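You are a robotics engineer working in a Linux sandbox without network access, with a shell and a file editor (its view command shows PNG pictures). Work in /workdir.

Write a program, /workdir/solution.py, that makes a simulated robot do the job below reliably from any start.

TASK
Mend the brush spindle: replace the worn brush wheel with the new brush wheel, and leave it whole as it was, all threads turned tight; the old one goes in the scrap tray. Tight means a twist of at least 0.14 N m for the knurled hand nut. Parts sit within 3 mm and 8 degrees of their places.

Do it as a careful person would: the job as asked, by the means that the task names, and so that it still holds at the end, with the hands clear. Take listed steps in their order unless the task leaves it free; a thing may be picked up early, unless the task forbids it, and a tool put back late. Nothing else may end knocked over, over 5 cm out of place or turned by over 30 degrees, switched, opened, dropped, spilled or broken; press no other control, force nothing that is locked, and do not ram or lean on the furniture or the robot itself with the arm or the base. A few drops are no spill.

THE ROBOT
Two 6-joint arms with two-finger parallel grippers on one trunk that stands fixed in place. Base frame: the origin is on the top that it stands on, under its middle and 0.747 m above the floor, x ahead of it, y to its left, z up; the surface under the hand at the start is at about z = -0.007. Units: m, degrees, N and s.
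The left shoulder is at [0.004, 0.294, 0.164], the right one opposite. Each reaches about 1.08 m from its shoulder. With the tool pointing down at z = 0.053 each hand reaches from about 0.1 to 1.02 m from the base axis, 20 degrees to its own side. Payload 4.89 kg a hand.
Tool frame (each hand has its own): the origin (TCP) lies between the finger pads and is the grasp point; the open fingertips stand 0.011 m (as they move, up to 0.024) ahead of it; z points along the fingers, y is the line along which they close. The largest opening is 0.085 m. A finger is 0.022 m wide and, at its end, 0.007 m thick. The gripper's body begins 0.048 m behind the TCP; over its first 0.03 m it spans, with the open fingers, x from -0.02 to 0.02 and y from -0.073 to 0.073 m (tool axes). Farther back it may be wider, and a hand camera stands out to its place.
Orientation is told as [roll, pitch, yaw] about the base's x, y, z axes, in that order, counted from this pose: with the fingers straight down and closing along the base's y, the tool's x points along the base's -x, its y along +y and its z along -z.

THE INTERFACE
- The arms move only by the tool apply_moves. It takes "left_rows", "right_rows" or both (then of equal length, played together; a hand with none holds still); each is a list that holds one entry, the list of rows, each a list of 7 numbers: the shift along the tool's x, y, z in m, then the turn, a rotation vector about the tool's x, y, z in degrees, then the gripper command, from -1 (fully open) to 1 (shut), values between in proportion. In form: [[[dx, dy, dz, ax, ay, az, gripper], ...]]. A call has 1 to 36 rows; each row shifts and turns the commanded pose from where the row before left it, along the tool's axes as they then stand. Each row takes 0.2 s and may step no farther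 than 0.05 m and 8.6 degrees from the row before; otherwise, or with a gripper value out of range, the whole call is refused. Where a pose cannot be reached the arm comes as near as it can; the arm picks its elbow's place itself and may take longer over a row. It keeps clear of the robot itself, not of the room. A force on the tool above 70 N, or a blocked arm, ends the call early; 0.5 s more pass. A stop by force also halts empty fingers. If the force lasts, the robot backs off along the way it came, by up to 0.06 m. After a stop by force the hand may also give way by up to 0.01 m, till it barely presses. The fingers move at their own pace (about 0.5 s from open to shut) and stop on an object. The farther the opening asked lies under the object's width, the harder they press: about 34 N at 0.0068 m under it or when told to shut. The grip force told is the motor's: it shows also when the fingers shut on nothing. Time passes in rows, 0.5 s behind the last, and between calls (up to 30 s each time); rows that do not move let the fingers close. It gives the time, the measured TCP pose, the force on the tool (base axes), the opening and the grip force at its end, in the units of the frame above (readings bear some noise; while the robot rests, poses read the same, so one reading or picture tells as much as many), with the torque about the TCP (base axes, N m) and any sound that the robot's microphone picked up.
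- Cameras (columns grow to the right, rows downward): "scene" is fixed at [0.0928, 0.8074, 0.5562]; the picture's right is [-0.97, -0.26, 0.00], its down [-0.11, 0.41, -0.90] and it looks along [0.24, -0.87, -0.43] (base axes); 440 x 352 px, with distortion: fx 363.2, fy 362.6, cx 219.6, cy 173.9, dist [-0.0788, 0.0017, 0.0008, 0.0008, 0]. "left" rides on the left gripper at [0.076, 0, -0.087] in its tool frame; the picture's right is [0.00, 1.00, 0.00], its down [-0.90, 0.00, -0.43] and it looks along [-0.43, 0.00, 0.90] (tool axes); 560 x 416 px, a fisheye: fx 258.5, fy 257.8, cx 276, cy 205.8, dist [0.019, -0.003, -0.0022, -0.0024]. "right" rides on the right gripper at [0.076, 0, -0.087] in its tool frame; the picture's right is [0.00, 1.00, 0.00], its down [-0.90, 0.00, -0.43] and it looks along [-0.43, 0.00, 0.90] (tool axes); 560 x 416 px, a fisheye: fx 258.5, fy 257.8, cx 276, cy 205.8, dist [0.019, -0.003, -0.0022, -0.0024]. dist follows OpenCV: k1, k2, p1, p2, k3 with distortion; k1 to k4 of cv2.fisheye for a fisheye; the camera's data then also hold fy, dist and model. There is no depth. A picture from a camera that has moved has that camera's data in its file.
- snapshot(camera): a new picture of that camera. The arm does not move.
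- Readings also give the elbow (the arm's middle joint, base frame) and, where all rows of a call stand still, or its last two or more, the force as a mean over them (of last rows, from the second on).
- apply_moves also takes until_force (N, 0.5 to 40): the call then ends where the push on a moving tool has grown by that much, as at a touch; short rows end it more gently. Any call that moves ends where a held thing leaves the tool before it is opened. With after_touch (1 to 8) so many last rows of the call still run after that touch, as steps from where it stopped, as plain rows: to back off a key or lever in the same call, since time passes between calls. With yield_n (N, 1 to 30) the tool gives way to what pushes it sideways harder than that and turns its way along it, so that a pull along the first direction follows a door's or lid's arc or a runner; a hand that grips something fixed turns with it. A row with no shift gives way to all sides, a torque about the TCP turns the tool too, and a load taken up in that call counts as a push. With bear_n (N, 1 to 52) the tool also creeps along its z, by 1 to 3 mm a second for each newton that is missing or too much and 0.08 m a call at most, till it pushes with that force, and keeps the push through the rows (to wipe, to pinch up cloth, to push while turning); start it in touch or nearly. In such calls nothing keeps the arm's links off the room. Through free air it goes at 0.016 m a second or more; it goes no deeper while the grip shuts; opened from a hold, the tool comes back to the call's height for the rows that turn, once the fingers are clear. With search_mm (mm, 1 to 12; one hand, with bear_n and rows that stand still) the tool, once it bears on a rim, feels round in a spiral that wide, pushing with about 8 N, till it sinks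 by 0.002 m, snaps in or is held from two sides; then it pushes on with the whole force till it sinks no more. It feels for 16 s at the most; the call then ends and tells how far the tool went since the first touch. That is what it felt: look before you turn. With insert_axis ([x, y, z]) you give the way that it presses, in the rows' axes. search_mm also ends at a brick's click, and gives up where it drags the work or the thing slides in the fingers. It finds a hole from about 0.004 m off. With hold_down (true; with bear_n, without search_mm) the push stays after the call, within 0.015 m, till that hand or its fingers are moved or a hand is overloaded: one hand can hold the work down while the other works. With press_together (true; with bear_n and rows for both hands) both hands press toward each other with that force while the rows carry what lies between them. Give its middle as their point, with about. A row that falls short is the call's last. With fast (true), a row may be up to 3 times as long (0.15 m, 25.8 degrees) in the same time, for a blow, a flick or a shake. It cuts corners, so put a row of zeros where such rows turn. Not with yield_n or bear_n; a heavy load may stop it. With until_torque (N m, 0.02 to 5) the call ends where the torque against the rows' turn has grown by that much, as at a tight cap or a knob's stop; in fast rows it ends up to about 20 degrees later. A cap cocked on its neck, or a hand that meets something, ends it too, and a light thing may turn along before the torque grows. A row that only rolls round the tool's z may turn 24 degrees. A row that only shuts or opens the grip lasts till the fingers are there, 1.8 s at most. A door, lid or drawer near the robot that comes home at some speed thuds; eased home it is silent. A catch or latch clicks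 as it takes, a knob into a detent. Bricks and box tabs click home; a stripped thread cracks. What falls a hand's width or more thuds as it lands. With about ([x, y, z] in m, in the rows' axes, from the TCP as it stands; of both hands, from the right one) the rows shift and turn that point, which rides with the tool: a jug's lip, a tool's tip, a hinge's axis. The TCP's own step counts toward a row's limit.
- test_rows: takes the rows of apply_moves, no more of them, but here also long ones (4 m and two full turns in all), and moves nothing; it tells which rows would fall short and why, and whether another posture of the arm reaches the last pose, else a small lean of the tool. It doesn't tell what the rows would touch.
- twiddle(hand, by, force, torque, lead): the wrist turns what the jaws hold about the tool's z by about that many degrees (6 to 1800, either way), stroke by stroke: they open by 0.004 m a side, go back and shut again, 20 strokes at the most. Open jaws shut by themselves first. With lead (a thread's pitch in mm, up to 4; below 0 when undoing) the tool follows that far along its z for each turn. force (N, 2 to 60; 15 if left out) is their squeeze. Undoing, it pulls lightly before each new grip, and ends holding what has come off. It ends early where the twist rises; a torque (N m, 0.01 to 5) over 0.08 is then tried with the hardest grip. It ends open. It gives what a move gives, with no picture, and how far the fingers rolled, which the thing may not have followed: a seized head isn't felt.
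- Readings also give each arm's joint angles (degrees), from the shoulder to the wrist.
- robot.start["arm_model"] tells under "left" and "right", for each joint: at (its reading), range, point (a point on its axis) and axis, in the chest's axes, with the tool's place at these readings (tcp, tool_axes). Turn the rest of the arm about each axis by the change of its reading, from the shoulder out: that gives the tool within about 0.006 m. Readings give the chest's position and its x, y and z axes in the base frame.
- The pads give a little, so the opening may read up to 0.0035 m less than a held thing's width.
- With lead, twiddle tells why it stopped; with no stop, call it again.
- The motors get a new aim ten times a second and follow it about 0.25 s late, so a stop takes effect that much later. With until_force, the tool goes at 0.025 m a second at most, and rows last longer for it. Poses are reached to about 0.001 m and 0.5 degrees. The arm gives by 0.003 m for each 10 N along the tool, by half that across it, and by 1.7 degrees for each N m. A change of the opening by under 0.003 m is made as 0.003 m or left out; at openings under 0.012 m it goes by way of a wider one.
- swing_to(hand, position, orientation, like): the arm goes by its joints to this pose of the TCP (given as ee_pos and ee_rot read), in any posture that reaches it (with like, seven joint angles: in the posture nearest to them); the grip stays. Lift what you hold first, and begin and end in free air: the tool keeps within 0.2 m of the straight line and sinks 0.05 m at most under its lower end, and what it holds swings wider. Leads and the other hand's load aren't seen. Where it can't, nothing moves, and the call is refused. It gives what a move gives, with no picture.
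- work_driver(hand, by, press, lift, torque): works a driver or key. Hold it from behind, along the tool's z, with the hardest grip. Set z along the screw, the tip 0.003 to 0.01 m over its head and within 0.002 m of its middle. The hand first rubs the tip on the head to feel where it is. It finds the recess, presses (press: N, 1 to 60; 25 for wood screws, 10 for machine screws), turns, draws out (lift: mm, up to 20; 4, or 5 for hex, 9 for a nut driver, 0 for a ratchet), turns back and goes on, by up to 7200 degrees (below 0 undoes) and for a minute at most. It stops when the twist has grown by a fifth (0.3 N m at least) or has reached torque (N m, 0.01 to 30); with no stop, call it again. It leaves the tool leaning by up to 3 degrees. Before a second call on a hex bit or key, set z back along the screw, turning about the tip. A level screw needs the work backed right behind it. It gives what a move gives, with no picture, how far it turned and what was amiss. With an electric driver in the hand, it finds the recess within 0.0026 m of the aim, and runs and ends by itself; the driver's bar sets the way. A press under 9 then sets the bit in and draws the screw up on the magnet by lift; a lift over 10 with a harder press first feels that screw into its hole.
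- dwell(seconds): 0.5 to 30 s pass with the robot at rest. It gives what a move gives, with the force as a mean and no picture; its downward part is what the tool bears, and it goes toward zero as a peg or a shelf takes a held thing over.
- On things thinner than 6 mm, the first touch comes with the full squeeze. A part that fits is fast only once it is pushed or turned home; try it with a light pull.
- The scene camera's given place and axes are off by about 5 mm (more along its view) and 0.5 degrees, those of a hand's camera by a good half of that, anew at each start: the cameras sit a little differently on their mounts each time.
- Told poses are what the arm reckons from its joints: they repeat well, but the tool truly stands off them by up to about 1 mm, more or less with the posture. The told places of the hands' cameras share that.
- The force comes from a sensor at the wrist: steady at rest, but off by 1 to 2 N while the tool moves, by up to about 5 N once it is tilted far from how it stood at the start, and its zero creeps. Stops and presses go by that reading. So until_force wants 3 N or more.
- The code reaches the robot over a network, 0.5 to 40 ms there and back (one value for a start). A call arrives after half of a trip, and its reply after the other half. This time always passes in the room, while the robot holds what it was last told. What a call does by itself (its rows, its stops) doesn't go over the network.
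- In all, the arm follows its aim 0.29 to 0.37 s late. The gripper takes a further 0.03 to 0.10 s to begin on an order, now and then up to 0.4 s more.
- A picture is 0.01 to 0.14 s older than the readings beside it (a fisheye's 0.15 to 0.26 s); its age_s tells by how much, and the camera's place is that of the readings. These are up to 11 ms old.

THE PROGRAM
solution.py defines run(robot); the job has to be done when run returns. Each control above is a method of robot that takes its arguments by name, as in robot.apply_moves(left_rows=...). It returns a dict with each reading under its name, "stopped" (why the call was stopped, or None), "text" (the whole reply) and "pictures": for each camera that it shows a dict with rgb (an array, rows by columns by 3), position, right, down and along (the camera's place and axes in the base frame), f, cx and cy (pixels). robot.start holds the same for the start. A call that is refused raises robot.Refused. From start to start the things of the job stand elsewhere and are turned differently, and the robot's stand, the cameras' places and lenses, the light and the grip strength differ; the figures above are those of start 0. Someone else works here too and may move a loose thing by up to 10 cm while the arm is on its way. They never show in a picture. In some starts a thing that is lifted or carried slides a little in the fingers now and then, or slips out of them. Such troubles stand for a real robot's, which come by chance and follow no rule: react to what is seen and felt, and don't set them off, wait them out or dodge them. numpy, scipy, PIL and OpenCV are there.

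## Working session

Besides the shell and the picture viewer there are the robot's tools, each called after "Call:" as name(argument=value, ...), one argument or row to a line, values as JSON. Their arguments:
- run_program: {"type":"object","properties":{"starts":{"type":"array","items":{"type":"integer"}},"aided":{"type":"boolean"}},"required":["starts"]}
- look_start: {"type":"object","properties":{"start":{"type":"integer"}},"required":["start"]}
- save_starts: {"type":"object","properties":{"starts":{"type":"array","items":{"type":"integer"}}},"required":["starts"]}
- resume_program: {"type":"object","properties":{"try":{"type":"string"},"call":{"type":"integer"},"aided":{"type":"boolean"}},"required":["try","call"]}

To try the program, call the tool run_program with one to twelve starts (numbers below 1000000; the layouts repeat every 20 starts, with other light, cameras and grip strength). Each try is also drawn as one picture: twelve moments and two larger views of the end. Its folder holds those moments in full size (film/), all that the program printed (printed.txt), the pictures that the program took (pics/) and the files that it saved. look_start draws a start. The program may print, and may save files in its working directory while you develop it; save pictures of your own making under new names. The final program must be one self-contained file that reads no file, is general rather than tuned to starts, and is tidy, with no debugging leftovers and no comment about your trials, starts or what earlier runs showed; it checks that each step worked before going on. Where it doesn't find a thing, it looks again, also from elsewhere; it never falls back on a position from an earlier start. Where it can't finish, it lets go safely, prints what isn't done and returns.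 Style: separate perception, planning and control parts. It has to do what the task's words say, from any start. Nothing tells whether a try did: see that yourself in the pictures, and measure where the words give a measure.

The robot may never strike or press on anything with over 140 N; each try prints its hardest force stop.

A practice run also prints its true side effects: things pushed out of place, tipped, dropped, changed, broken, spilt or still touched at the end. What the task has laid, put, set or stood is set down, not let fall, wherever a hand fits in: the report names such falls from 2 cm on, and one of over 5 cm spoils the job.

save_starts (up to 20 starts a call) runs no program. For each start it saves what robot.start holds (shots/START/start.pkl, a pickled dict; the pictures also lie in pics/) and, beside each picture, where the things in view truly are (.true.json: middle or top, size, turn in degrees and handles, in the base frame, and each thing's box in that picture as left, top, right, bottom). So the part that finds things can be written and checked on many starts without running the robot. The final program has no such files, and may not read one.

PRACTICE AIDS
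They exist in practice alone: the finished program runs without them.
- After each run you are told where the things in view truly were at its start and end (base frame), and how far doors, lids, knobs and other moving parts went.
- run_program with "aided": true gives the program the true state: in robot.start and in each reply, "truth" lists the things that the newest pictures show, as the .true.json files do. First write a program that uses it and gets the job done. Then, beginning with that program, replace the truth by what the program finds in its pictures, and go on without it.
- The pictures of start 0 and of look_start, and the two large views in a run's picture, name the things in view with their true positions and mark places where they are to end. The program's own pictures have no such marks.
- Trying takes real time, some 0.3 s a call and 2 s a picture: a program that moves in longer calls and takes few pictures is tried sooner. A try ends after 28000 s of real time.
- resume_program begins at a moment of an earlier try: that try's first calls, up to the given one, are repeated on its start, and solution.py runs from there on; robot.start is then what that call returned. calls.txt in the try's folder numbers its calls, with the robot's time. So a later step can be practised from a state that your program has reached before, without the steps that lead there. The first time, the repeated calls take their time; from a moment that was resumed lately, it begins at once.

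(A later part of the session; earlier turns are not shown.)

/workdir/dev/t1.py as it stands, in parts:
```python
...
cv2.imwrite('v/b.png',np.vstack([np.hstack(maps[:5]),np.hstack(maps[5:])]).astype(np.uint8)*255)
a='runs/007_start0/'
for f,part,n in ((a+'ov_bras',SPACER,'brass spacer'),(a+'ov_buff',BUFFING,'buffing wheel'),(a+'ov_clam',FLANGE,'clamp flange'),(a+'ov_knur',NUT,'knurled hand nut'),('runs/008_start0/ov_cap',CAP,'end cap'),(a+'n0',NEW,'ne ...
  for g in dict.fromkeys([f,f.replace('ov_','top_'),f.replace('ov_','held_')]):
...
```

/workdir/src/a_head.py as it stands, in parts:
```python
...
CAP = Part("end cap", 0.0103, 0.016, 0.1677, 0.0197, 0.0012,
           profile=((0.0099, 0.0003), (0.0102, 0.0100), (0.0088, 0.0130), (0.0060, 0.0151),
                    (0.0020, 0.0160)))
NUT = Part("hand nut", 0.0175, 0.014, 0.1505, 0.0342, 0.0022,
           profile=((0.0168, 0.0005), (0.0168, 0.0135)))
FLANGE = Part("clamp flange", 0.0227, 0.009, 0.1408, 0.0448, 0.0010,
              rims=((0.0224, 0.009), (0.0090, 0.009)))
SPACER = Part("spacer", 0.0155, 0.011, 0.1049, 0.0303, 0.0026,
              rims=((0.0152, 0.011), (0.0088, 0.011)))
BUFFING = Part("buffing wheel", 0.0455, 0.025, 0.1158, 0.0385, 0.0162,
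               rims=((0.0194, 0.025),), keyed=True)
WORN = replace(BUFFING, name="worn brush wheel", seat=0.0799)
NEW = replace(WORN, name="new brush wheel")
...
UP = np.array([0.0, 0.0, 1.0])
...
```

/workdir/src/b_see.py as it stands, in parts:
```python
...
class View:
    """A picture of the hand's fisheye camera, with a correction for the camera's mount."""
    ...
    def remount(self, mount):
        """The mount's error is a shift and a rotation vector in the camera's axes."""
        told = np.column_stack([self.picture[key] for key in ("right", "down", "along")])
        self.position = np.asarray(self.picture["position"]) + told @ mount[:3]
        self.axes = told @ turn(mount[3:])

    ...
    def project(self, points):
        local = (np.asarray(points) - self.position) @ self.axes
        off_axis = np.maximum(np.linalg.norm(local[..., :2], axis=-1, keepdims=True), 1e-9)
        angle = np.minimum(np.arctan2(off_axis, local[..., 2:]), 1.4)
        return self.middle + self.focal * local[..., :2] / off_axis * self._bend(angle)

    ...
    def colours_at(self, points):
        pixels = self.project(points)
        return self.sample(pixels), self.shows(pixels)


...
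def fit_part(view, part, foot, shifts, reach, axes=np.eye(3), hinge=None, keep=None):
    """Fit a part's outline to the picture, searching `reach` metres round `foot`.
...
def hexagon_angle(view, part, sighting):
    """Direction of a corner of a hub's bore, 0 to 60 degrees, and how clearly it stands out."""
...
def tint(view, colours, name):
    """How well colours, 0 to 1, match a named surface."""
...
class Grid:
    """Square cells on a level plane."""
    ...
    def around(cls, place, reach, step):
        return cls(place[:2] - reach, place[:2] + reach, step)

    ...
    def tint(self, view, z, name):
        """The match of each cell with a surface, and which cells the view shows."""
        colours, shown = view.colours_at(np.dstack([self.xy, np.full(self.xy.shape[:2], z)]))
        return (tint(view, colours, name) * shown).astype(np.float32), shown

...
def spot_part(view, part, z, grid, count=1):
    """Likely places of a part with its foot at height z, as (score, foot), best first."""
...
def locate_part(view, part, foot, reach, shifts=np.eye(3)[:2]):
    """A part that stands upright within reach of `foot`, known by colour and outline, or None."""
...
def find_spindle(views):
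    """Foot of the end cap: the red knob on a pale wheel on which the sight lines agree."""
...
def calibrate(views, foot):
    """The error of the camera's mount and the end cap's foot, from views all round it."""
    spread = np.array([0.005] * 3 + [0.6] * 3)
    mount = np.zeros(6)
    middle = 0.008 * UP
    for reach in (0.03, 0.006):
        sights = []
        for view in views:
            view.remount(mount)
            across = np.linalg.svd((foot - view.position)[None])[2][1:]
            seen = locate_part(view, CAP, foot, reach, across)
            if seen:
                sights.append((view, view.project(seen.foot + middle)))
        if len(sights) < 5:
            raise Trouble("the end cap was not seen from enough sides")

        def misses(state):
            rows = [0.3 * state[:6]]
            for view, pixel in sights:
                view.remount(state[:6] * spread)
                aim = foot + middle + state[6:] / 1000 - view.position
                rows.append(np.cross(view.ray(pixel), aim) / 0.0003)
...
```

```bash
cd /workdir && cat dev/lib2.py dev/e5.py dev/e6.py dev/e7.py dev/e8.py; cat dev/mont.py dev/pr.sh
```

```text
import numpy as np, pickle, cv2, time
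from scipy.spatial.transform import Rotation as Rot
DOWN=np.diag([-1.,1.,-1.])
def rmat(rpy): return Rot.from_euler('xyz',rpy,degrees=True).as_matrix()@DOWN
def gcmd(w): return float(np.clip(1-2*w/0.085,-1,1))
def truth(r): return {x['name']:x for x in r['truth']}
T0=time.time()
class Arm:
    def __init__(s,robot,side):
        s.r=robot; s.side=side; s.last=robot.start; s.g=gcmd(robot.start[side+'_opening']); s.n=0; s.watch=None
        if robot.start[side+'_gripper_force']>5: s.g=1.
        s.sync()
    def sync(s): s.cp=s.p; s.cR=s.R
    @property
    def p(s): return np.array(s.last[s.side+'_ee_pos'])
    @property
    def rpy(s): return np.array(s.last[s.side+'_ee_rot'])
    @property
    def R(s): return rmat(s.rpy)
    @property
    def F(s): return np.array(s.last.get(s.side+'_mean force',s.last[s.side+'_wrist_force']))
    @property
    def op(s): return s.last[s.side+'_opening']
    def show(s,tag=''):
        L=s.last;k=s.side
        w=''
        if s.watch and 'truth' in L and s.watch in truth(L):
            t=truth(L)[s.watch]; w=f"| rel {np.round((np.array(t['centre'])-s.p)*1000,1)} y{t['yaw']} t{t['tilt']}"
        print(f"{tag:9s} t{L['time']} p",np.round(s.p*1000,1),'r',L[k+'_ee_rot'],'e',np.round((s.p-s.cp)*1000,1),'F',np.round(s.F,1),'Tz',L[k+'_ft_torque'][2],'op',L[k+'_opening'],L[k+'_gripper_force'],(L['stopped'] or '')[:70],{a:b for a,b in L.items() if not a.startswith(('left','right','chest','stopped')) and a not in('text','pictures','truth','time','arm_model')} or '',w)
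    def rows(s,rows,tag='',**kw):
        for i in range(0,len(rows),36):
            part=[list(map(float,x)) for x in rows[i:i+36]]
            s.last=s.r.apply_moves(**{s.side+'_rows':[part]},**kw)
            path=[(s.cp,s.cR)]
            for x in part:
                p,R=path[-1]
                for f in np.linspace(0,1,41)[1:]: path.append((p+R@np.array(x[:3])*f,R@Rot.from_rotvec(np.array(x[3:6])*f,degrees=True).as_matrix()))
            if s.last['stopped']:
                s.cp,s.cR=min(path,key=lambda q:np.sum((q[0]-s.p)**2)+0.001*np.sum((q[1]-s.R)**2)); break
            s.cp,s.cR=path[-1]
        if tag: s.show(tag)
        return s.last
    def plan(s,p0,R0,p,R1,step,ang):
        rv=Rot.from_matrix(R0.T@R1).as_rotvec()
        n=max(1,int(np.ceil(max(np.linalg.norm(p-p0)/step,np.degrees(np.linalg.norm(rv))/ang))))
        return [[*((R0@Rot.from_rotvec(rv*i/n).as_matrix()).T@(p-p0)/n),*np.degrees(rv/n),s.g] for i in range(n)]
    def go(s,*pts,step=0.04,ang=8.4,hold=0,**kw):
        rows=[];p0,R0=s.cp,s.cR
        for p,rpy in pts:
            p=np.array(p,float);R1=R0 if rpy is None else rmat(rpy)
            rows+=s.plan(p0,R0,p,R1,step,ang); p0,R0=p,R1
        return s.rows(rows+[[0]*6+[s.g]]*hold,**kw)
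    def z(s,z,**kw): return s.go(([s.cp[0],s.cp[1],z],None),**kw)
    def roll(s,a,dz=0,per=24,**kw):
        n=int(np.ceil(abs(a)/per)); return s.rows([[0,0,dz/n,0,0,a/n,s.g]]*n,**kw)
    def grip(s,w,n=1,**kw):
        s.g=gcmd(w); return s.rows([[0]*6+[s.g]]*n,**kw)
    def snap(s,name,cam=None):
        cam=cam or s.side
        r=s.r.snapshot(camera=cam); pic=dict(r['pictures'][cam])
        pic['ee_pos']=s.p; pic['ee_rot']=s.rpy; pic['truth']=r.get('truth'); pic['opening']=s.op
        pickle.dump(pic,open(name+'.pkl','wb')); cv2.imwrite(name+'.png',pic['rgb'][...,::-1]); return pic
def run(robot):
    T=truth(robot.start)
    L=Arm(robot,'left'); Rr=Arm(robot,'right')
    Rr.go(([0.36,-0.45,0.45],[0,0,0]),tag='park')
    S=np.array(T['spindle stand']['centre'][:2]); z0=T['spindle stand']['foot_top_z'][0]-0.0004
    V=[0,0,0]
    for tgt in ([0.25,0.26,0.01],[0.222,0.479,0.03]):
        r=robot.test_rows(left_rows=[[[*map(float,L.cR.T@(np.array(tgt)-L.cp)),0,0,0,-1]]]); print({k:v for k,v in r.items() if k!='truth'})
    L.grip(0.045)
    L.go(([*S,z0+0.23],V),tag='over')
    r=robot.snapshot(camera='left'); print(r.keys(), r['text'])
    for yaw in (90,0):
        L.go(([*S,z0+0.23],[0,0,yaw]),([*S,z0+0.1915],None),tag='cap')
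        L.grip(0,3,tag='grip')
        ax=L.R[:2,1]
        for k in range(3):
            S=S+ax*(ax@L.F[:2])*0.00015
            L.go(([*S,z0+0.1915],None),hold=3,tag='centre')
        if yaw: L.grip(0.045,3,tag='open')
    print(S,time.time()-T0)
    L.watch='end cap'
    L.z(z0+0.215,step=0.003,tag='pull')
    def park(xy,z,w,name):
        L.go(([*S,z0+0.23],None),([*xy,z0+0.23],None),([*xy,z0+z+0.008],None),tag='carry')
        L.z(z0+z-0.005,step=0.002,until_force=4,tag='set'); L.grip(w,tag='open'); L.z(z0+0.23)
    P={'cap':(0.25,0.12),'nut':(0.25,0.19),'flange':(0.33,0.14),'buff':(0.18,0.02),'spacer':(0.41,0.13)}
    park(P['cap'],0.024,0.05,'cap')
    L.watch='knurled hand nut'
    L.go(([*S,z0+0.23],None),([*S,z0+0.1755],None),tag='nut')
    print(L.last['left_joint angles'],L.last.get("left joints allow a turn about the tool's z of"))
    q=L.last['left_joint angles'][-1]
    L.roll(q+165,tag='wind'); print(L.last['left_joint angles'])
    for k in range(9):
        L.grip(0,tag='grip')
        if k==0:
            for j in range(4): L.roll(-0.5,tag='break')
            L.roll(-328,dz=-0.0015*330/360,tag='undo')
        else: L.roll(-330,dz=-0.0015*330/360,tag='undo')
        if k>=4:
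            z=L.cp[2]
            L.z(z+0.004,step=0.001,until_force=5,tag='try')
            if not L.last['stopped']: break
            L.z(z)
        L.grip(0.046); L.roll(330,tag='back')
    print(time.time()-T0)
    L.z(z0+0.22,step=0.004,until_force=8,tag='lift')
    L.roll(L.last['left_joint angles'][-1]-q,tag='unwind'); L.go((L.cp,V))
    park(P['nut'],0.025,0.06,'nut')
    L.watch='clamp flange'
    L.go(([*S,z0+0.23],None),([*S,z0+0.163],None),tag='flange'); L.grip(0,tag='grip'); L.z(z0+0.21,step=0.005,until_force=8,tag='lift')
    park(P['flange'],0.0225,0.06,'flange')
    L.watch='buffing wheel'
    L.go(([S[0]+0.076,S[1],z0+0.23],None),([S[0]+0.076,S[1],z0+0.19],None),hold=1); L.snap('top_buff')
    L.go(([S[0]+0.076,S[1],z0+0.21],None),([*S,z0+0.21],None),([*S,z0+0.154],None),tag='buff'); L.grip(0,tag='grip'); L.z(z0+0.225,step=0.005,until_force=8,tag='lift')
    park(P['buff'],0.0385,0.055,'buff')
    L.watch='brass spacer'
    L.go(([*S,z0+0.23],None),([*S,z0+0.14],None),tag='spacer'); L.snap('sp'); L.z(z0+0.1305,step=0.005,until_force=5,tag='down'); L.grip(0,tag='grip'); L.z(z0+0.21,step=0.005,until_force=8,tag='lift'); L.snap('spheld')
    park(P['spacer'],0.026,0.055,'spacer')
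    L.go(([S[0]+0.076,S[1],z0+0.23],None),([S[0]+0.076,S[1],z0+0.17],None),hold=1); L.snap('top_worn')
    L.z(z0+0.23)
    L.go(([S[0]-0.06,S[1],z0+0.23],[0,-45,0]),([S[0]-0.02,S[1],z0+0.16],None),hold=1,tag='side'); L.snap('side')
    L.go(([S[0]-0.02,S[1],z0+0.23],None),([*S,z0+0.23],V),tag='end')
    print(S,time.time()-T0)
def run(robot):
    L=Arm(robot,'left')
    S=np.array([0.3510,-0.0224]); z0=-0.0074; V=[0,0,0]
    G=np.array([-0.0055,0,0.0197])
    def tp(xy,foot,yaw,th=30):
        rpy=[0,th,yaw]; return (np.array([xy[0],xy[1],z0+foot+0.021])-rmat(rpy)@G, rpy)
    def settle(p,rpy,tag='settle'):
        p=np.array(p,float)
        L.go((p,rpy),hold=1)
        for i in range(2):
            e=p-L.p
            if np.abs(e).max()<0.00035: break
            L.go((L.cp+e*0.8,None),hold=1)
        L.show(tag)
    L.watch='worn brush wheel'
    L.go(tp(S,0.20,0),tp(S,0.11,0),tag='over'); L.snap('w0')
    L.go(tp(S,0.0805,0),step=0.005,until_force=4,tag='down'); L.snap('w1')
    L.grip(0,tag='grip'); L.snap('w2')
    L.go(tp(S,0.19,0),step=0.005,until_force=8,tag='lift'); L.snap('w3')
    tray=[0.218,-0.216]
    L.go(tp(tray,0.19,0),tp(tray,0.015,0),tag='carry'); L.snap('w4')
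    L.go(tp(tray,-0.002,0),step=0.002,until_force=3,tag='set'); L.grip(0.06,tag='open')
    L.go(tp(tray,0.08,0)); L.snap('w5')
    N=np.array([0.365,0.243]); L.watch='new brush wheel'
    d=((-117+32)+30)%60-30
    L.go(tp(tray,0.2,0),tp(N,0.2,-d),tp(N,0.03,-d)); L.snap('n0')
    settle(*tp(N,0.0005,-d)); L.snap('n1'); L.grip(0,tag='grip'); L.snap('n2')
    L.go(tp(N,0.19,-d),tp(S,0.19,0),tag='carry'); settle(*tp(S,0.18,0)); L.snap('n3')
    for dy,off in ((12,0),(8,0),(5,0),(-5,0),(0,0.0015),(0,-0.0015)):
        L.go(tp(S+[off,0],0.152,dy),step=0.004,until_force=5,tag=f'pin{dy},{off}')
        L.go(tp(S+[off,0],0.128,dy),step=0.002,until_force=6,tag='  hex')
        L.z(L.cp[2]+0.012 if L.last['stopped'] else L.cp[2]+0.024,step=0.004,tag='  up')
    L.go(tp(S,0.152,0))
    L.go(tp(S,0.075,0),step=0.004,until_force=6,tag='seat'); L.snap('n4')
    L.grip(0.055,tag='open'); L.go(tp(S,0.21,0),tag='up'); L.snap('n5')
    for name,xy,zp,seat,w in (('brass spacer',(0.4092,0.1304),0.0182,0.123,0.05),('buffing wheel',(0.1796,0.0205),0.0309,0.1467,0.055),('clamp flange',(0.3293,0.1403),0.0152,0.1558,0.06),('knurled hand nut',(0.2497,0.19),0.0175,0.172,0.05)):
        L.watch=name; L.grip(w)
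        L.go(([*xy,0.23],V),([xy[0]+0.076,xy[1],0.06],None)); L.snap('top_'+name[:4]); L.go(([*xy,0.06],None)); L.snap('ov_'+name[:4])
        settle([*xy,zp],V); L.grip(0,tag='grip')
        L.go(([*xy,0.23],V),([*S,0.23],None),tag='carry'); settle([*S,zp+0.18],V); L.snap('held_'+name[:4])
        L.z(seat-0.002,step=0.003,until_force=5,tag='seat')
        if 'nut' in name: break
        L.grip(w,tag='open'); L.z(0.23,tag='up')
def run(robot):
    L=Arm(robot,'left'); L.watch='knurled hand nut'
    S=np.array([0.3510,-0.0224]); z0=-0.0074; V=[0,0,0]
    L.snap('a')
    q=L.last['left_joint angles'][-1]
    L.roll(q+165,dz=0.0015*(q+165)/360,until_torque=0.15,tag='first')
    for k in range(8):
        L.grip(0.046); L.roll(-330,tag='back'); L.grip(0)
        if k<2:
            z=L.cp[2]; L.z(z+0.004,step=0.001,until_force=5,tag='try'); L.z(z)
        L.roll(330,dz=0.0015*330/360,until_torque=0.08,tag='do')
        if L.last['stopped']: print(L.last['stopped']); break
    for j in range(25):
        L.roll(2,tag='more')
        if abs(L.last['left_ft_torque'][2])>0.3: break
    L.roll(-2,tag='less'); L.roll(-2,tag='less');
    L.roll(-60,tag='less')
    L.roll(80,per=3,until_torque=0.22,tag='slow'); L.roll(0.5,tag='more'); L.roll(0.5,tag='more');L.roll(0.5,tag='more')
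    L.roll(-60,tag='less')
    L.roll(96,per=24,until_torque=0.22,tag='quick'); L.roll(0.5,tag='more'); L.roll(0.5,tag='more');L.roll(0.5,tag='more')
    L.grip(0.05); L.z(0.23); L.roll(L.last['left_joint angles'][-1]-q,tag='unwind'); L.sync()
    xy=(0.2494,0.1202); L.watch='end cap'; L.grip(0.04)
    L.go(([*xy,0.23],V),([xy[0]+0.076,xy[1],0.06],None)); L.snap('top_cap'); L.go(([*xy,0.06],None)); L.snap('ov_cap'); L.sync()
    L.go(([*xy,0.0185],V),tag='at'); L.grip(0,tag='grip')
    L.go(([*xy,0.23],V),([*S,0.23],None),tag='carry'); L.sync(); L.go(([*S,0.2],V),tag='over'); L.snap('held_cap')
    L.z(0.175,step=0.002,until_force=4,tag='touch')
    for j in range(12):
        L.z(L.cp[2]-0.001,tag='push')
        if L.F[2]>30: break
    L.z(L.p[2],tag='relax')
    L.z(L.p[2]+0.004,step=0.001,until_force=3,tag='pulltest')
    L.grip(0.046,tag='open'); L.watch='knurled hand nut'
    L.z(0.168); L.roll(-120); L.grip(0,tag='grip')
    for j in range(25): L.roll(5,tag='over')
def run(robot):
    L=Arm(robot,'left'); Rr=Arm(robot,'right'); V=[0,0,0]
    Rr.go(([0.30,-0.22,0.66],[0,0,0]),tag='park'); print(Rr.last['right_joint angles'])
    T=truth(robot.start)
    def go(*a,**k): L.sync(); L.go(*a,hold=2,**k)
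    for i,p in enumerate(([0.36,0.36,0.44],[0.33,0.18,0.44],[0.30,0.02,0.40])):
        go((p,V)); T.update(truth(L.snap(f'sv{i}')))
    S=np.array(T['end cap']['centre'])+[0,0,0.008]
    for i,(o,rpy) in enumerate((([0,0,0.11],V),([0,0,0.03],[0,0,-90]),([0,0,0.03],V),([0,0,0.03],[0,0,90]),([0.04,0.06,0.03],V),([0.076,0,0.03],V),([0.04,-0.06,0.03],V),([0.01,0,0.03],[0,30,0]),([-0.03,0,0.03],[0,-20,0]))):
        go((S+o,rpy)); L.snap(f'cal{i}')
    L.show('end'); print(time.time()-T0)
import sys,cv2,numpy as np
out=sys.argv[1]; cols=int(sys.argv[2]); sc=float(sys.argv[3]); fs=sys.argv[4:]
ims=[cv2.resize(cv2.imread(f),None,fx=sc,fy=sc,interpolation=cv2.INTER_CUBIC) for f in fs]
h=max(m.shape[0] for m in ims); w=max(m.shape[1] for m in ims)
M=np.zeros((h*((len(ims)+cols-1)//cols),w*cols,3),np.uint8)
for i,m in enumerate(ims):
    cv2.putText(m,'/'.join(fs[i].split('/')[-2:]),(3,14),0,0.45,(0,255,255),1)
    M[i//cols*h:i//cols*h+m.shape[0],i%cols*w:i%cols*w+m.shape[1]]=m
cv2.imwrite(out,M)
cut -c1-420 $1/printed.txt | sed 's/  */ /g; s/stopped in row/ST/; s/(left hand): the force on the tool changed by.*as m[a-z]*//'
```

```bash
cd /workdir && cat > dev/t2.py <<'E'
import pickle,sys,time
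exec(open('src/a_head.py').read()+open('src/b_see.py').read())
np.set_printoptions(precision=2,suppress=True,linewidth=170)
def tr(d,n): return [t for t in d['truth'] if t['name']==n][0]
for s in [0, 11]:
    P=[pickle.load(open(f'runs/009_start{s}/cal{i}.pkl','rb')) for i in range(9)]
    c=np.array(tr(P[0],'end cap')['centre'])-[0,0,0.008]
    SP=[pickle.load(open(f'runs/009_start{s}/sv{i}.pkl','rb')) for i in range(3)]; SV=[View(p) for p in SP]; t=time.time()
    g=find_spindle(SV); print(s,g,c)
    for p in SP+P:
        v=View(p); col=v.colours_at((c+[0,0,0.012])[None])
        print(col,tint(v,col[0],'red'),[(round(a,2),(b-c)*1000) for a,b in spot_part(v,CAP,c[2],Grid.around(c,0.05,0.001),3)],v.mat_level,round(v.mat_green,2))
E
python3 dev/t2.py
```

```text
0 [ 0.35 -0.03  0.15] [ 0.35 -0.02  0.16]
(array([[149.27,  39.07,  35.8 ]], dtype=float32), array([ True])) [1.] [(0.81, array([-4.93,  8.  ,  0.  ]))] 117.05072 0.17
(array([[158.06,  39.57,  36.42]], dtype=float32), array([ True])) [1.] [(0.97, array([-6.24,  2.  ,  0.  ])), (0.24, array([ 45.13, -45.55,   0.  ]))] 124.0282 0.17
(array([[160.57,  41.13,  37.04]], dtype=float32), array([ True])) [1.] [(1.0, array([-7.5, -0.5,  0. ]))] 125.14792 0.17
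(array([[159.02,  36.19,  33.18]], dtype=float32), array([ True])) [1.] [(1.0, array([-6.57, -0.81,  0.  ]))] 121.33341 0.17
(array([[127.1 ,  28.78,  25.79]], dtype=float32), array([ True])) [1.] [(1.0, array([-0.49,  6.59,  0.  ]))] 115.22529 0.18
(array([[129.99,  30.04,  27.56]], dtype=float32), array([ True])) [1.] [(1.0, array([-7.32, -0.5 ,  0.  ]))] 121.177795 0.17
(array([[150.07,  58.68,  59.21]], dtype=float32), array([ True])) [1.] [(1.0, array([-0.19, -7.42,  0.  ]))] 109.01358 0.19
(array([[146.26,  31.28,  29.16]], dtype=float32), array([ True])) [1.] [(1.0, array([-5.22,  1.72,  0.  ]))] 117.97656 0.17
(array([[159.91,  34.47,  32.46]], dtype=float32), array([ True])) [1.] [(1.0, array([-4. , -0.5,  0. ]))] 114.97554 0.18
(array([[146.96,  32.88,  31.04]], dtype=float32), array([ True])) [1.] [(1.0, array([-5.29, -2.96,  0.  ]))] 101.167076 0.19
(array([[147.29,  30.92,  29.01]], dtype=float32), array([ True])) [1.] [(1.0, array([-4.07, -0.81,  0.  ]))] 107.11172 0.18
(array([[134.42,  33.89,  31.17]], dtype=float32), array([ True])) [1.] [(0.86, array([-12.46,  -0.39,   0.  ])), (0.24, array([15.57, 40.89,  0.  ]))] 102.2814 0.2
11 [0.23 0.2  0.17] [0.23 0.21 0.17]
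(array([[178.43,  56.28,  60.48]], dtype=float32), array([ True])) [1.] [(1.0, array([-1.31, -1.43,  0.  ]))] 116.01366 0.2
(array([[182.12,  58.64,  63.2 ]], dtype=float32), array([ True])) [1.] [(1.0, array([-1.47, -1.57,  0.  ]))] 112.17561 0.2
(array([[162.6 ,  49.44,  53.69]], dtype=float32), array([ True])) [1.] [(1.0, array([-1.98, -2.83,  0.  ]))] 102.03833 0.2
(array([[149.13,  42.56,  43.52]], dtype=float32), array([ True])) [1.] [(1.0, array([-1.5, -0.5,  0. ]))] 103.25014 0.19
(array([[124.24,  29.75,  29.31]], dtype=float32), array([ True])) [1.] [(0.99, array([-0.69,  1.58,  0.  ]))] 105.16208 0.21
(array([[122.87,  35.64,  36.54]], dtype=float32), array([ True])) [1.] [(1.0, array([-1.,  0.,  0.]))] 94.75281 0.19
(array([[107.01,  30.67,  31.3 ]], dtype=float32), array([ True])) [1.] [(1.0, array([ 0.38, -0.11,  0.  ]))] 105.59366 0.2
(array([[137.49,  37.29,  37.89]], dtype=float32), array([ True])) [1.] [(1.0, array([-1. , -0.5,  0. ]))] 97.05047 0.19
(array([[147.66,  41.57,  43.45]], dtype=float32), array([ True])) [1.] [(1.0, array([-1.07,  0.05,  0.  ]))] 101.092094 0.19
(array([[135.99,  38.8 ,  39.67]], dtype=float32), array([ True])) [1.] [(1.0, array([-0.98,  0.43,  0.  ]))] 100.61728 0.19
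(array([[183.75,  72.83,  79.77]], dtype=float32), array([ True])) [1.] [(1.0, array([1.74, 0.26, 0.  ]))] 110.902626 0.19
(array([[141.16,  46.5 ,  48.86]], dtype=float32), array([ True])) [1.] [(0.77, array([5.44, 0.13, 0.  ]))] 96.1491 0.2
```

```bash
cd /workdir && python3 - <<'E'
s=open('src/b_see.py').read()
old=s[s.index("    for reach in (0.03, 0.006):"):s.index("        if len(sights) < 5:")]
new='''    for by_outline in (False, True):
        sights = []
        for view in views:
            view.remount(mount)
            if by_outline:
                across = np.linalg.svd((foot - view.position)[None])[2][1:]
                seen = locate_part(view, CAP, foot, 0.008, across)
                places = [seen.foot] if seen else []
            else:
                places = [p for _, p in spot_part(view, CAP, foot[2], Grid.around(foot, 0.06, 0.001))]
            sights += [(view, view.project(place + middle)) for place in places]
'''
s=s.replace(old,new)
open('src/b_see.py','w').write(s)
E
python3 dev/t1.py
```

```text
0 [ -3.45  -3.41 -10.66] [-0.35 -0.58 -0.65] tray [ 2.   -2.92] -2.0 [[(0.93, 2)], [(0.92, 1)], [(0.92, 2)]] [0.3 0.2 0.3]
[ 0.35 -0.02  0.16]
1 [ -0.3    3.22 -13.57] [-0.27 -0.13 -0.29] tray [-0.46  4.46] -3.0 [[(0.66, 2), (0.42, 470)], [(0.7, 1), (0.43, 477)], [(0.83, 1), (0.21, 478)]] [0.3 0.3 0.3]
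3 [  0.34  -0.95 -11.79] [-0.66  0.03 -0.82] tray [0.82 5.06] 0.0 [[(0.93, 2)], [(0.94, 2)], [(0.91, 3)]] [0.3 0.2 0.3]
5 [ 0.64 -1.94 -9.42] [-0.87  0.34 -0.91] tray [0. 3.] -2.0 [[(0.93, 1)], [(0.93, 2)], [(0.91, 2), (0.31, 371)]] [0.3 0.2 0.3]
10 [  0.77  -1.22 -12.03] [-0.4  -0.22 -0.81] tray [-3.25 -0.55] 1.0 [[(0.95, 5), (0.23, 233)], [(0.97, 1)], [(0.96, 1)]] [0.3 0.2 0.3]
11 [-1.95 -2.02 -1.61] [-0.16  0.53 -0.77] tray [3.  2.5] -2.0 [[(0.86, 2)], [(0.88, 1)], [(0.88, 1), (0.4, 293)]] [0.3 0.2 0.3]
16 [ 1.84 -4.71 -9.71] [ 0.38 -0.56 -0.52] tray [-1.33 -0.67] 2.0 [[(0.92, 2)], [(0.93, 2)], [(0.9, 4)]] [0.3 0.2 0.3]
17 [-4.77 -1.06 -6.99] [ 0.21 -0.33 -0.06] tray [2.33 0.  ] 2.0 [[(0.82, 1), (0.45, 443)], [(0.85, 3), (0.53, 445)], [(0.78, 4), (0.51, 449)]] [0.3 0.3 0.3]
18 [-2.74  0.24 -6.51] [-0.49 -0.03  0.06] tray [ 0.25 -1.25] -2.0 [[(0.88, 3), (0.45, 229)], [(0.91, 3), (0.53, 230)], [(0.91, 3), (0.7, 231)]] [0.3 0.2 0.3]
19 [ -3.28  -0.58 -12.67] [ 0.02  0.39 -0.87] tray [0.79 2.57] 1.0 [[(0.94, 0), (0.27, 229)], [(0.93, 0), (0.37, 232)], [(0.95, 2), (0.26, 254)]] [0.3 0.3 0.3]
t0/ov_bras [-1.93 -0.27  0.  ] 0.7 | [ 1.66  0.21 -6.49] 0.91 -2.4 
0/top_bras [1.08 0.04 0.  ] 0.33 | [ 0.23 -0.05 -8.24] 0.98 4.4 
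/held_bras [-0.71  0.05  0.  ] 0.64 | [ 4.82  0.42 -6.64] 0.86 -5.4 
t0/ov_buff [-1.41  1.35  0.  ] 0.67 | [ 3.54  0.64 -7.3 ] 0.88 -3.3 (array([32.83,  0.03]), 33.0)
0/top_buff [-1.03  0.18  0.  ] 0.63 | [-1.73  0.18 -1.52] 0.65 2.0 (array([33.32,  0.02]), 33.0)
/held_buff [-1.04  0.33  0.  ] 0.51 | [ 3.76  0.14 -5.8 ] 0.91 -3.0 (array([34.52,  0.04]), 33.0)
t0/ov_clam [-1.47 -0.11  0.  ] 0.59 | [ 1.09  0.63 -5.64] 0.9 -1.0 
0/top_clam [1.07 0.81 0.  ] 0.45 | [ 1.21 -0.29 -7.43] 0.97 0.4 
/held_clam [-1.27 -0.97  0.  ] 0.54 | [ 1.86 -0.55 -5.  ] 0.71 -2.0 
t0/ov_knur [ 0.63 -0.29  0.  ] 0.56 | [ 1.81 -0.24 -5.05] 1.0 6.0 
0/top_knur [ 1.13 -0.02  0.  ] 0.56 | [ 1.02 -0.37 -5.  ] 1.0 -0.5 
/held_knur [0.48 0.02 0.  ] 0.67 | [ 1.68  0.02 -2.57] 0.61 -0.8 
rt0/ov_cap [-1.04  0.39  0.  ] 0.99 | [ 0.31  0.48 -4.26] 1.0 7.6 
t0/top_cap [0.11 0.06 0.  ] 0.57 | [ 1.13 -0.14 -6.85] 1.0 -3.5 
0/held_cap [-0.27 -0.4   0.  ] 0.74 | [ 0.86 -0.51 -2.06] 0.78 0.8 
_start0/n0 [0.75 0.21 0.  ] 0.56 | [-0.46  0.22 -4.62] 1.0 2.4 (array([56.78,  0.02]), 58.0)
_start0/n3 [-0.37 -0.76  0.  ] 0.49 | [ 2.62  0.26 -5.2 ] 1.0 -6.3 (array([32.9 ,  0.04]), 33.0)
_start0/w3 [-0.91  0.75  0.  ] 0.55 | [ 1.9  -0.44 -5.73] 0.99 -6.0 (array([33.03,  0.03]), 33.0)
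_start0/w5 [-0.63  0.54  0.  ] 0.89 | [-0.54  0.32 -5.17] 1.0 0.3 (array([31.8 ,  0.02]), 33.0)
```

```bash
cd /workdir && cat > dev/t2.py <<'E'
import pickle,sys,time
exec(open('src/a_head.py').read()+open('src/b_see.py').read())
np.set_printoptions(precision=2,suppress=True,linewidth=190)
def tr(d,n): return [t for t in d['truth'] if t['name']==n][0]
for s in [0, 1, 3, 5, 10, 11, 16, 17, 18, 19]:
    P=[pickle.load(open(f'runs/009_start{s}/cal{i}.pkl','rb')) for i in range(9)]
    c=np.array(tr(P[0],'end cap')['centre'])-[0,0,0.008]
    SP=[pickle.load(open(f'runs/009_start{s}/sv{i}.pkl','rb')) for i in range(3)]; SV=[View(p) for p in SP]; t=time.time()
    g=find_spindle(SV); V=[View(p) for p in P]
    m,f=calibrate(V,g)
    sights=[]; sc=[]
    for v in SV+V:
        v.remount(m); across = np.linalg.svd((f - v.position)[None])[2][1:]
        x=fit_part(v,CAP,f,across,0.008); sights.append((v,v.project(x.foot+0.008*UP)))
        y=fit_part(v,CAP,x.foot,np.eye(3),0.002); sc.append(np.linalg.norm(y.foot-v.position)/np.linalg.norm(f-v.position))
    def res(x,k):
        r=[]
        for v,px in sights:
            v.remount(x[:6]*[1e-3,1e-3,1e-3,1,1,1]); p=v.project(f+0.008*UP+x[6:9]/1000); r.append((p-v.middle)*(1+k*x[9]/100)+v.middle-px)
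        return np.concatenate(r+[0.01*x])
    a=least_squares(res,np.zeros(10),args=(0,)); b=least_squares(res,np.zeros(10),args=(1,))
    print(s,P[0]['f'],m[:3]*1000,m[3:],'|',a.x[:6],np.std(a.fun[:24]).round(2),'|',b.x[[0,1,2,3,4,5,9]],np.std(b.fun[:24]).round(2)); print('    ',np.array(sc))
E
python3 dev/t2.py
```

```text
0 258.5 [-0.69  2.86  1.1 ] [-0.32  0.3   0.16] | [-0.45  3.39  0.91 -0.13  0.2   0.19] 0.17 | [-0.77  3.23  1.63 -0.19  0.33  0.21 -0.49] 0.14
     [1.04 1.03 1.03 0.99 1.   1.   1.   1.   1.   1.   1.   1.  ]
1 258.5 [-3.29  0.07 -5.98] [-0.42  0.23 -0.13] | [-2.69 -0.01 -6.07 -0.43 -0.01 -0.17] 0.18 | [-2.84 -0.01 -5.51 -0.43  0.05 -0.16 -0.35] 0.17
     [1.02 1.03 1.02 0.99 1.01 1.   1.   1.   1.01 1.   1.01 1.  ]
3 258.5 [ 1.53 -0.42 -3.25] [-0.34 -0.38  0.15] | [ 1.03 -0.17 -3.37 -0.3  -0.19  0.25] 0.18 | [ 0.95 -0.3  -3.06 -0.35 -0.16  0.26 -0.2 ] 0.17
     [1.01 0.92 1.02 1.   1.   1.01 1.01 1.   1.01 1.   1.   1.  ]
5 258.5 [ 2.09 -2.41 -0.52] [-0.2  -0.14  0.07] | [ 2.19 -2.19 -1.58 -0.24 -0.15  0.09] 0.26 | [ 2.22 -2.1  -1.79 -0.2  -0.16  0.09  0.13] 0.25
     [1.01 0.88 0.94 0.99 1.   1.   0.98 1.01 1.   1.   0.99 1.  ]
10 258.5 [-0.32  1.72 -3.74] [0.23 0.27 0.13] | [-0.08  1.38 -3.92  0.12  0.16  0.06] 0.2 | [-0.26  1.43 -2.98  0.14  0.23  0.07 -0.6 ] 0.16
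     [1.03 1.01 1.02 0.99 1.01 1.01 1.   1.   1.01 1.   1.01 1.  ]
11 258.5 [-0.26 -1.75  5.02] [-0.19  0.36  0.25] | [-0.44 -1.34  4.55 -0.11  0.42  0.26] 0.21 | [-0.44 -1.37  4.61 -0.12  0.42  0.26 -0.04] 0.21
     [1.01 0.88 1.02 0.99 1.   1.   1.   1.   1.   1.   1.   1.01]
16 258.5 [ 2.37  0.48 -3.84] [0.05 0.21 0.16] | [ 1.98  0.36 -4.02 -0.02  0.35  0.19] 0.18 | [ 1.88  0.29 -3.6  -0.04  0.38  0.2  -0.27] 0.17
     [1.01 1.01 1.02 1.   1.01 1.   1.   1.01 1.01 1.   1.   1.  ]
17 258.5 [-0.64  2.79  2.76] [-0.19  0.04  0.18] | [-0.98  3.12  2.49 -0.09  0.18  0.22] 0.18 | [-1.01  3.14  2.36 -0.09  0.19  0.22  0.09] 0.18
     [0.97 1.02 1.03 0.99 1.   1.01 1.   1.   1.   1.   1.   1.01]
18 258.5 [0.49 1.97 1.76] [ 0.07 -0.2  -0.34] | [ 0.2   1.49  1.65 -0.14 -0.09 -0.21] 0.21 | [ 0.19  1.45  1.86 -0.16 -0.08 -0.21 -0.14] 0.21
     [1.01 0.89 1.01 0.99 1.01 1.   1.01 1.   1.   1.   1.   1.02]
19 258.5 [-0.85  1.38 -1.51] [-0.38  0.3   0.09] | [-0.74  1.41 -2.26 -0.49  0.25  0.13] 0.22 | [-0.81  1.4  -2.54 -0.49  0.27  0.14  0.18] 0.21
     [1.   1.02 1.03 0.99 1.   1.   1.   1.   1.   1.   1.   1.  ]
```

```bash
cd /workdir && cat > dev/t3.py <<'E'
import pickle,sys,time
exec(open('src/a_head.py').read()+open('src/b_see.py').read())
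np.set_printoptions(precision=2,suppress=True,linewidth=170)
def tr(d,n): return [t for t in d['truth'] if t['name']==n][0]
a='runs/007_start0/'
items=[]
for f,part,n in ((a+'ov_bras',SPACER,'brass spacer'),(a+'ov_buff',BUFFING,'buffing wheel'),(a+'ov_clam',FLANGE,'clamp flange'),(a+'ov_knur',NUT,'knurled hand nut'),('runs/008_start0/ov_cap',CAP,'end cap'),(a+'n0',NEW,'new brush wheel'),(a+'n3',NEW,'new brush wheel'),(a+'w3',WORN,'worn brush wheel'),(a+'w5',WORN,'worn brush wheel')):
  for g in dict.fromkeys([f,f.replace('ov_','top_'),f.replace('ov_','held_')]):
    d=pickle.load(open(g+'.pkl','rb')); t=tr(d,n); v=View(d); c=np.array(t['centre'])-[0,0,part.height/2]
    if c[2]<-0.005: c[2]=-0.0074
    items.append((g,part,t,v,c))
M=np.zeros(6)
for it in range(2):
    S=[]
    for g,part,t,v,c in items:
        v.remount(M); y=fit_part(v,part,c,np.eye(3),0.01); S.append(v.project(y.foot+part.height*UP*(1 if part.rims else .5)))
    def res(x):
        r=[]
        for (g,part,t,v,c),px in zip(items,S):
            v.remount(x*[1e-3,1e-3,1e-3,1,1,1]); r.append(v.project(c+part.height*UP*(1 if part.rims else .5))-px)
        return np.concatenate(r+[0.05*x*[1,1,1,10,10,10]])
    M=least_squares(res,np.zeros(6),loss='soft_l1').x*[1e-3,1e-3,1e-3,1,1,1]; print(M[:3]*1000,M[3:])
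for g,part,t,v,c in items:
    v.remount(M)
    x=fit_part(v,part,c,np.eye(3)[:2],0.01); y=fit_part(v,part,c,np.eye(3),0.01,hinge=np.array([0,1.,0]))
    l=locate_part(v,part,c,0.01)
    print(g[-10:],(x.foot-c)*1000,round(x.support,2),'|',(y.foot-c)*1000,round(y.support,2),np.degrees(y.axes[0,2]).round(1),t['tilt'],(np.round(hexagon_angle(v,part,x),2),(t['yaw']+30)%60) if part.keyed else '',[round(s,2) for s,_ in spot_part(v,part,c[2],Grid.around(c,0.08,0.001),2)],l is not None)
np.save('dev/M007.npy',M)
E
python3 dev/t3.py
```

```text
[ 0.05  3.48 -1.56] [-0.28 -0.01  0.19]
[-0.04  3.41 -1.6 ] [-0.3   0.02  0.18]
t0/ov_bras [-1.37 -0.    0.  ] 0.82 | [ 0.99  0.05 -3.91] 0.91 -2.6 0  [1.0] True
0/top_bras [0.35 0.06 0.  ] 0.62 | [ 0.49  0.02 -5.77] 0.98 -1.6 0  [0.99] True
/held_bras [0.5  0.67 0.  ] 0.78 | [ 4.33  0.4  -4.07] 0.88 -5.7 0  [0.95] True
t0/ov_buff [-0.97  0.36  0.  ] 0.79 | [ 2.9   0.5  -4.78] 0.88 -3.2 0 (array([28.34,  0.02]), 33.0) [0.98] True
0/top_buff [-0.26  0.09  0.  ] 0.66 | [-1.33  0.56 -3.7 ] 0.89 1.3 0 (array([33.01,  0.02]), 33.0) [1.0] True
/held_buff [-0.3   0.25  0.  ] 0.76 | [ 3.15  0.17 -3.22] 0.9 -2.9 0 (array([33.54,  0.04]), 33.0) [0.61] True
t0/ov_clam [-1.08  0.4   0.  ] 0.88 | [ 0.48  0.5  -3.1 ] 0.91 -1.0 0  [1.0] True
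0/top_clam [0.56 0.41 0.  ] 0.54 | [ 0.42 -0.24 -4.62] 0.97 0.9 0  [1.0] False
/held_clam [-0.62 -0.6   0.  ] 0.67 | [ 0.99 -0.64 -2.11] 0.72 -1.8 0  [0.53, 0.51] True
t0/ov_knur [ 0.45 -0.41  0.  ] 0.92 | [ 1.03 -0.37 -2.24] 1.0 6.5 0  [1.0, 0.37] True
0/top_knur [ 0.26 -0.25  0.  ] 0.96 | [-0.06 -0.29 -1.93] 1.0 1.4 0  [0.99] True
/held_knur [0.7  0.11 0.  ] 0.62 | [ 1.26  0.04 -1.83] 0.93 3.4 0  [0.53, 0.52] False
rt0/ov_cap [-0.46  0.32  0.  ] 1.0 | [-0.56  0.3  -1.2 ] 0.99 7.1 0  [1.0] True
t0/top_cap [-0.   -0.08  0.  ] 1.0 | [ 0.99 -0.08 -3.72] 1.0 -7.1 0  [1.0] True
0/held_cap [ 0.49 -0.56  0.  ] 0.92 | [ 0.33 -0.55 -0.56] 0.93 5.4 0  [0.99] True
_start0/n0 [1.06 0.34 0.  ] 1.0 | [ 0.17  0.38 -1.9 ] 1.0 2.6 0 (array([56.27,  0.03]), 58.0) [0.98] True
_start0/n3 [0.64 0.21 0.  ] 0.88 | [ 3.43  0.25 -2.47] 1.0 -6.5 0 (array([30.08,  0.02]), 33.0) [0.63] True
_start0/w3 [-0.06 -0.96  0.  ] 0.67 | [ 2.64 -0.42 -3.16] 0.99 -6.0 0 (array([22.58,  0.01]), 33.0) [0.62] True
_start0/w5 [ 0.13 -0.04  0.  ] 1.0 | [ 0.86 -0.05 -2.94] 1.0 -1.4 0 (array([31.45,  0.02]), 33.0) [0.47] True
```

View /workdir/v/b.png

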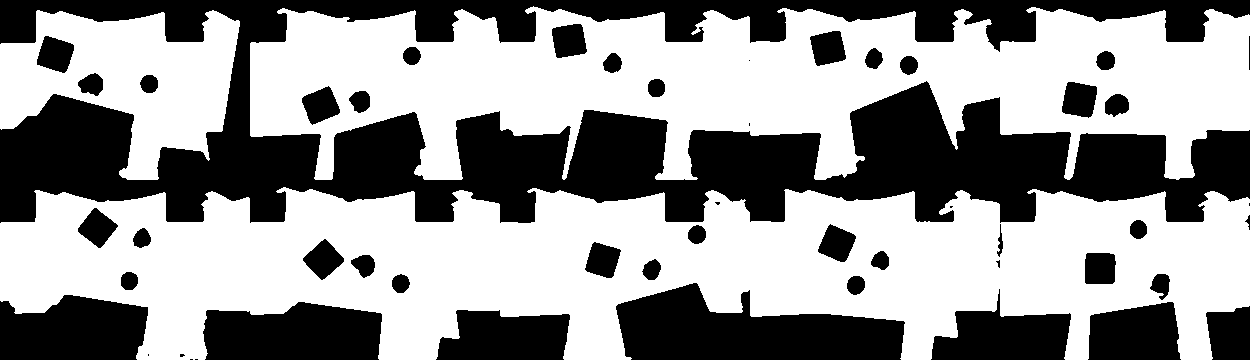

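```bash
cd /workdir && python3 dev/mont.py v/a.png 3 0.9 runs/009_start1/sv{0,1,2}.png runs/009_start18/sv{0,1,2}.png; python3 - <<'E'
import pickle,numpy as np
d=pickle.load(open('shots/0/start.pkl','rb'))
print(d['arm_model']['left'])
E
```

```text
{'at': [24.07, 2.14, 0.01, 80.0, 82.13, 89.95, 24.11], 'range': [[-170.0, 170.0], [-95.0, 112.0], [0.0, 0.0], [2.0, 164.0], [-66.0, 273.0], [-170.0, 170.0], [-175.0, 175.0]], 'point': [[0.06, 0.42, 0.0], [0.0037, 0.294, 0.0], [0.0037, 0.294, 0.0], [0.0717, 0.4071, 0.4247], [0.4262, 0.2488, 0.4783], [0.3744, 0.1328, 0.4783], [0.4657, 0.092, 0.3783]], 'axis': [[0.0, 0.0, -1.0], [0.4078, 0.9131, 0.0], [0.0, 0.0, 0.0], [0.4078, 0.9131, 0.0], [-0.4078, -0.9131, 0.0], [0.9131, -0.4078, -0.0002], [0.0005, 0.0007, 1.0]], 'slides': [False, False, False, False, False, False, False], 'tcp': [0.4656, 0.0919, 0.2363], 'tool_axes': [[-1.0, -0.0008, 0.0005], [-0.0008, 1.0, -0.0007], [-0.0005, -0.0007, -1.0]]}
```

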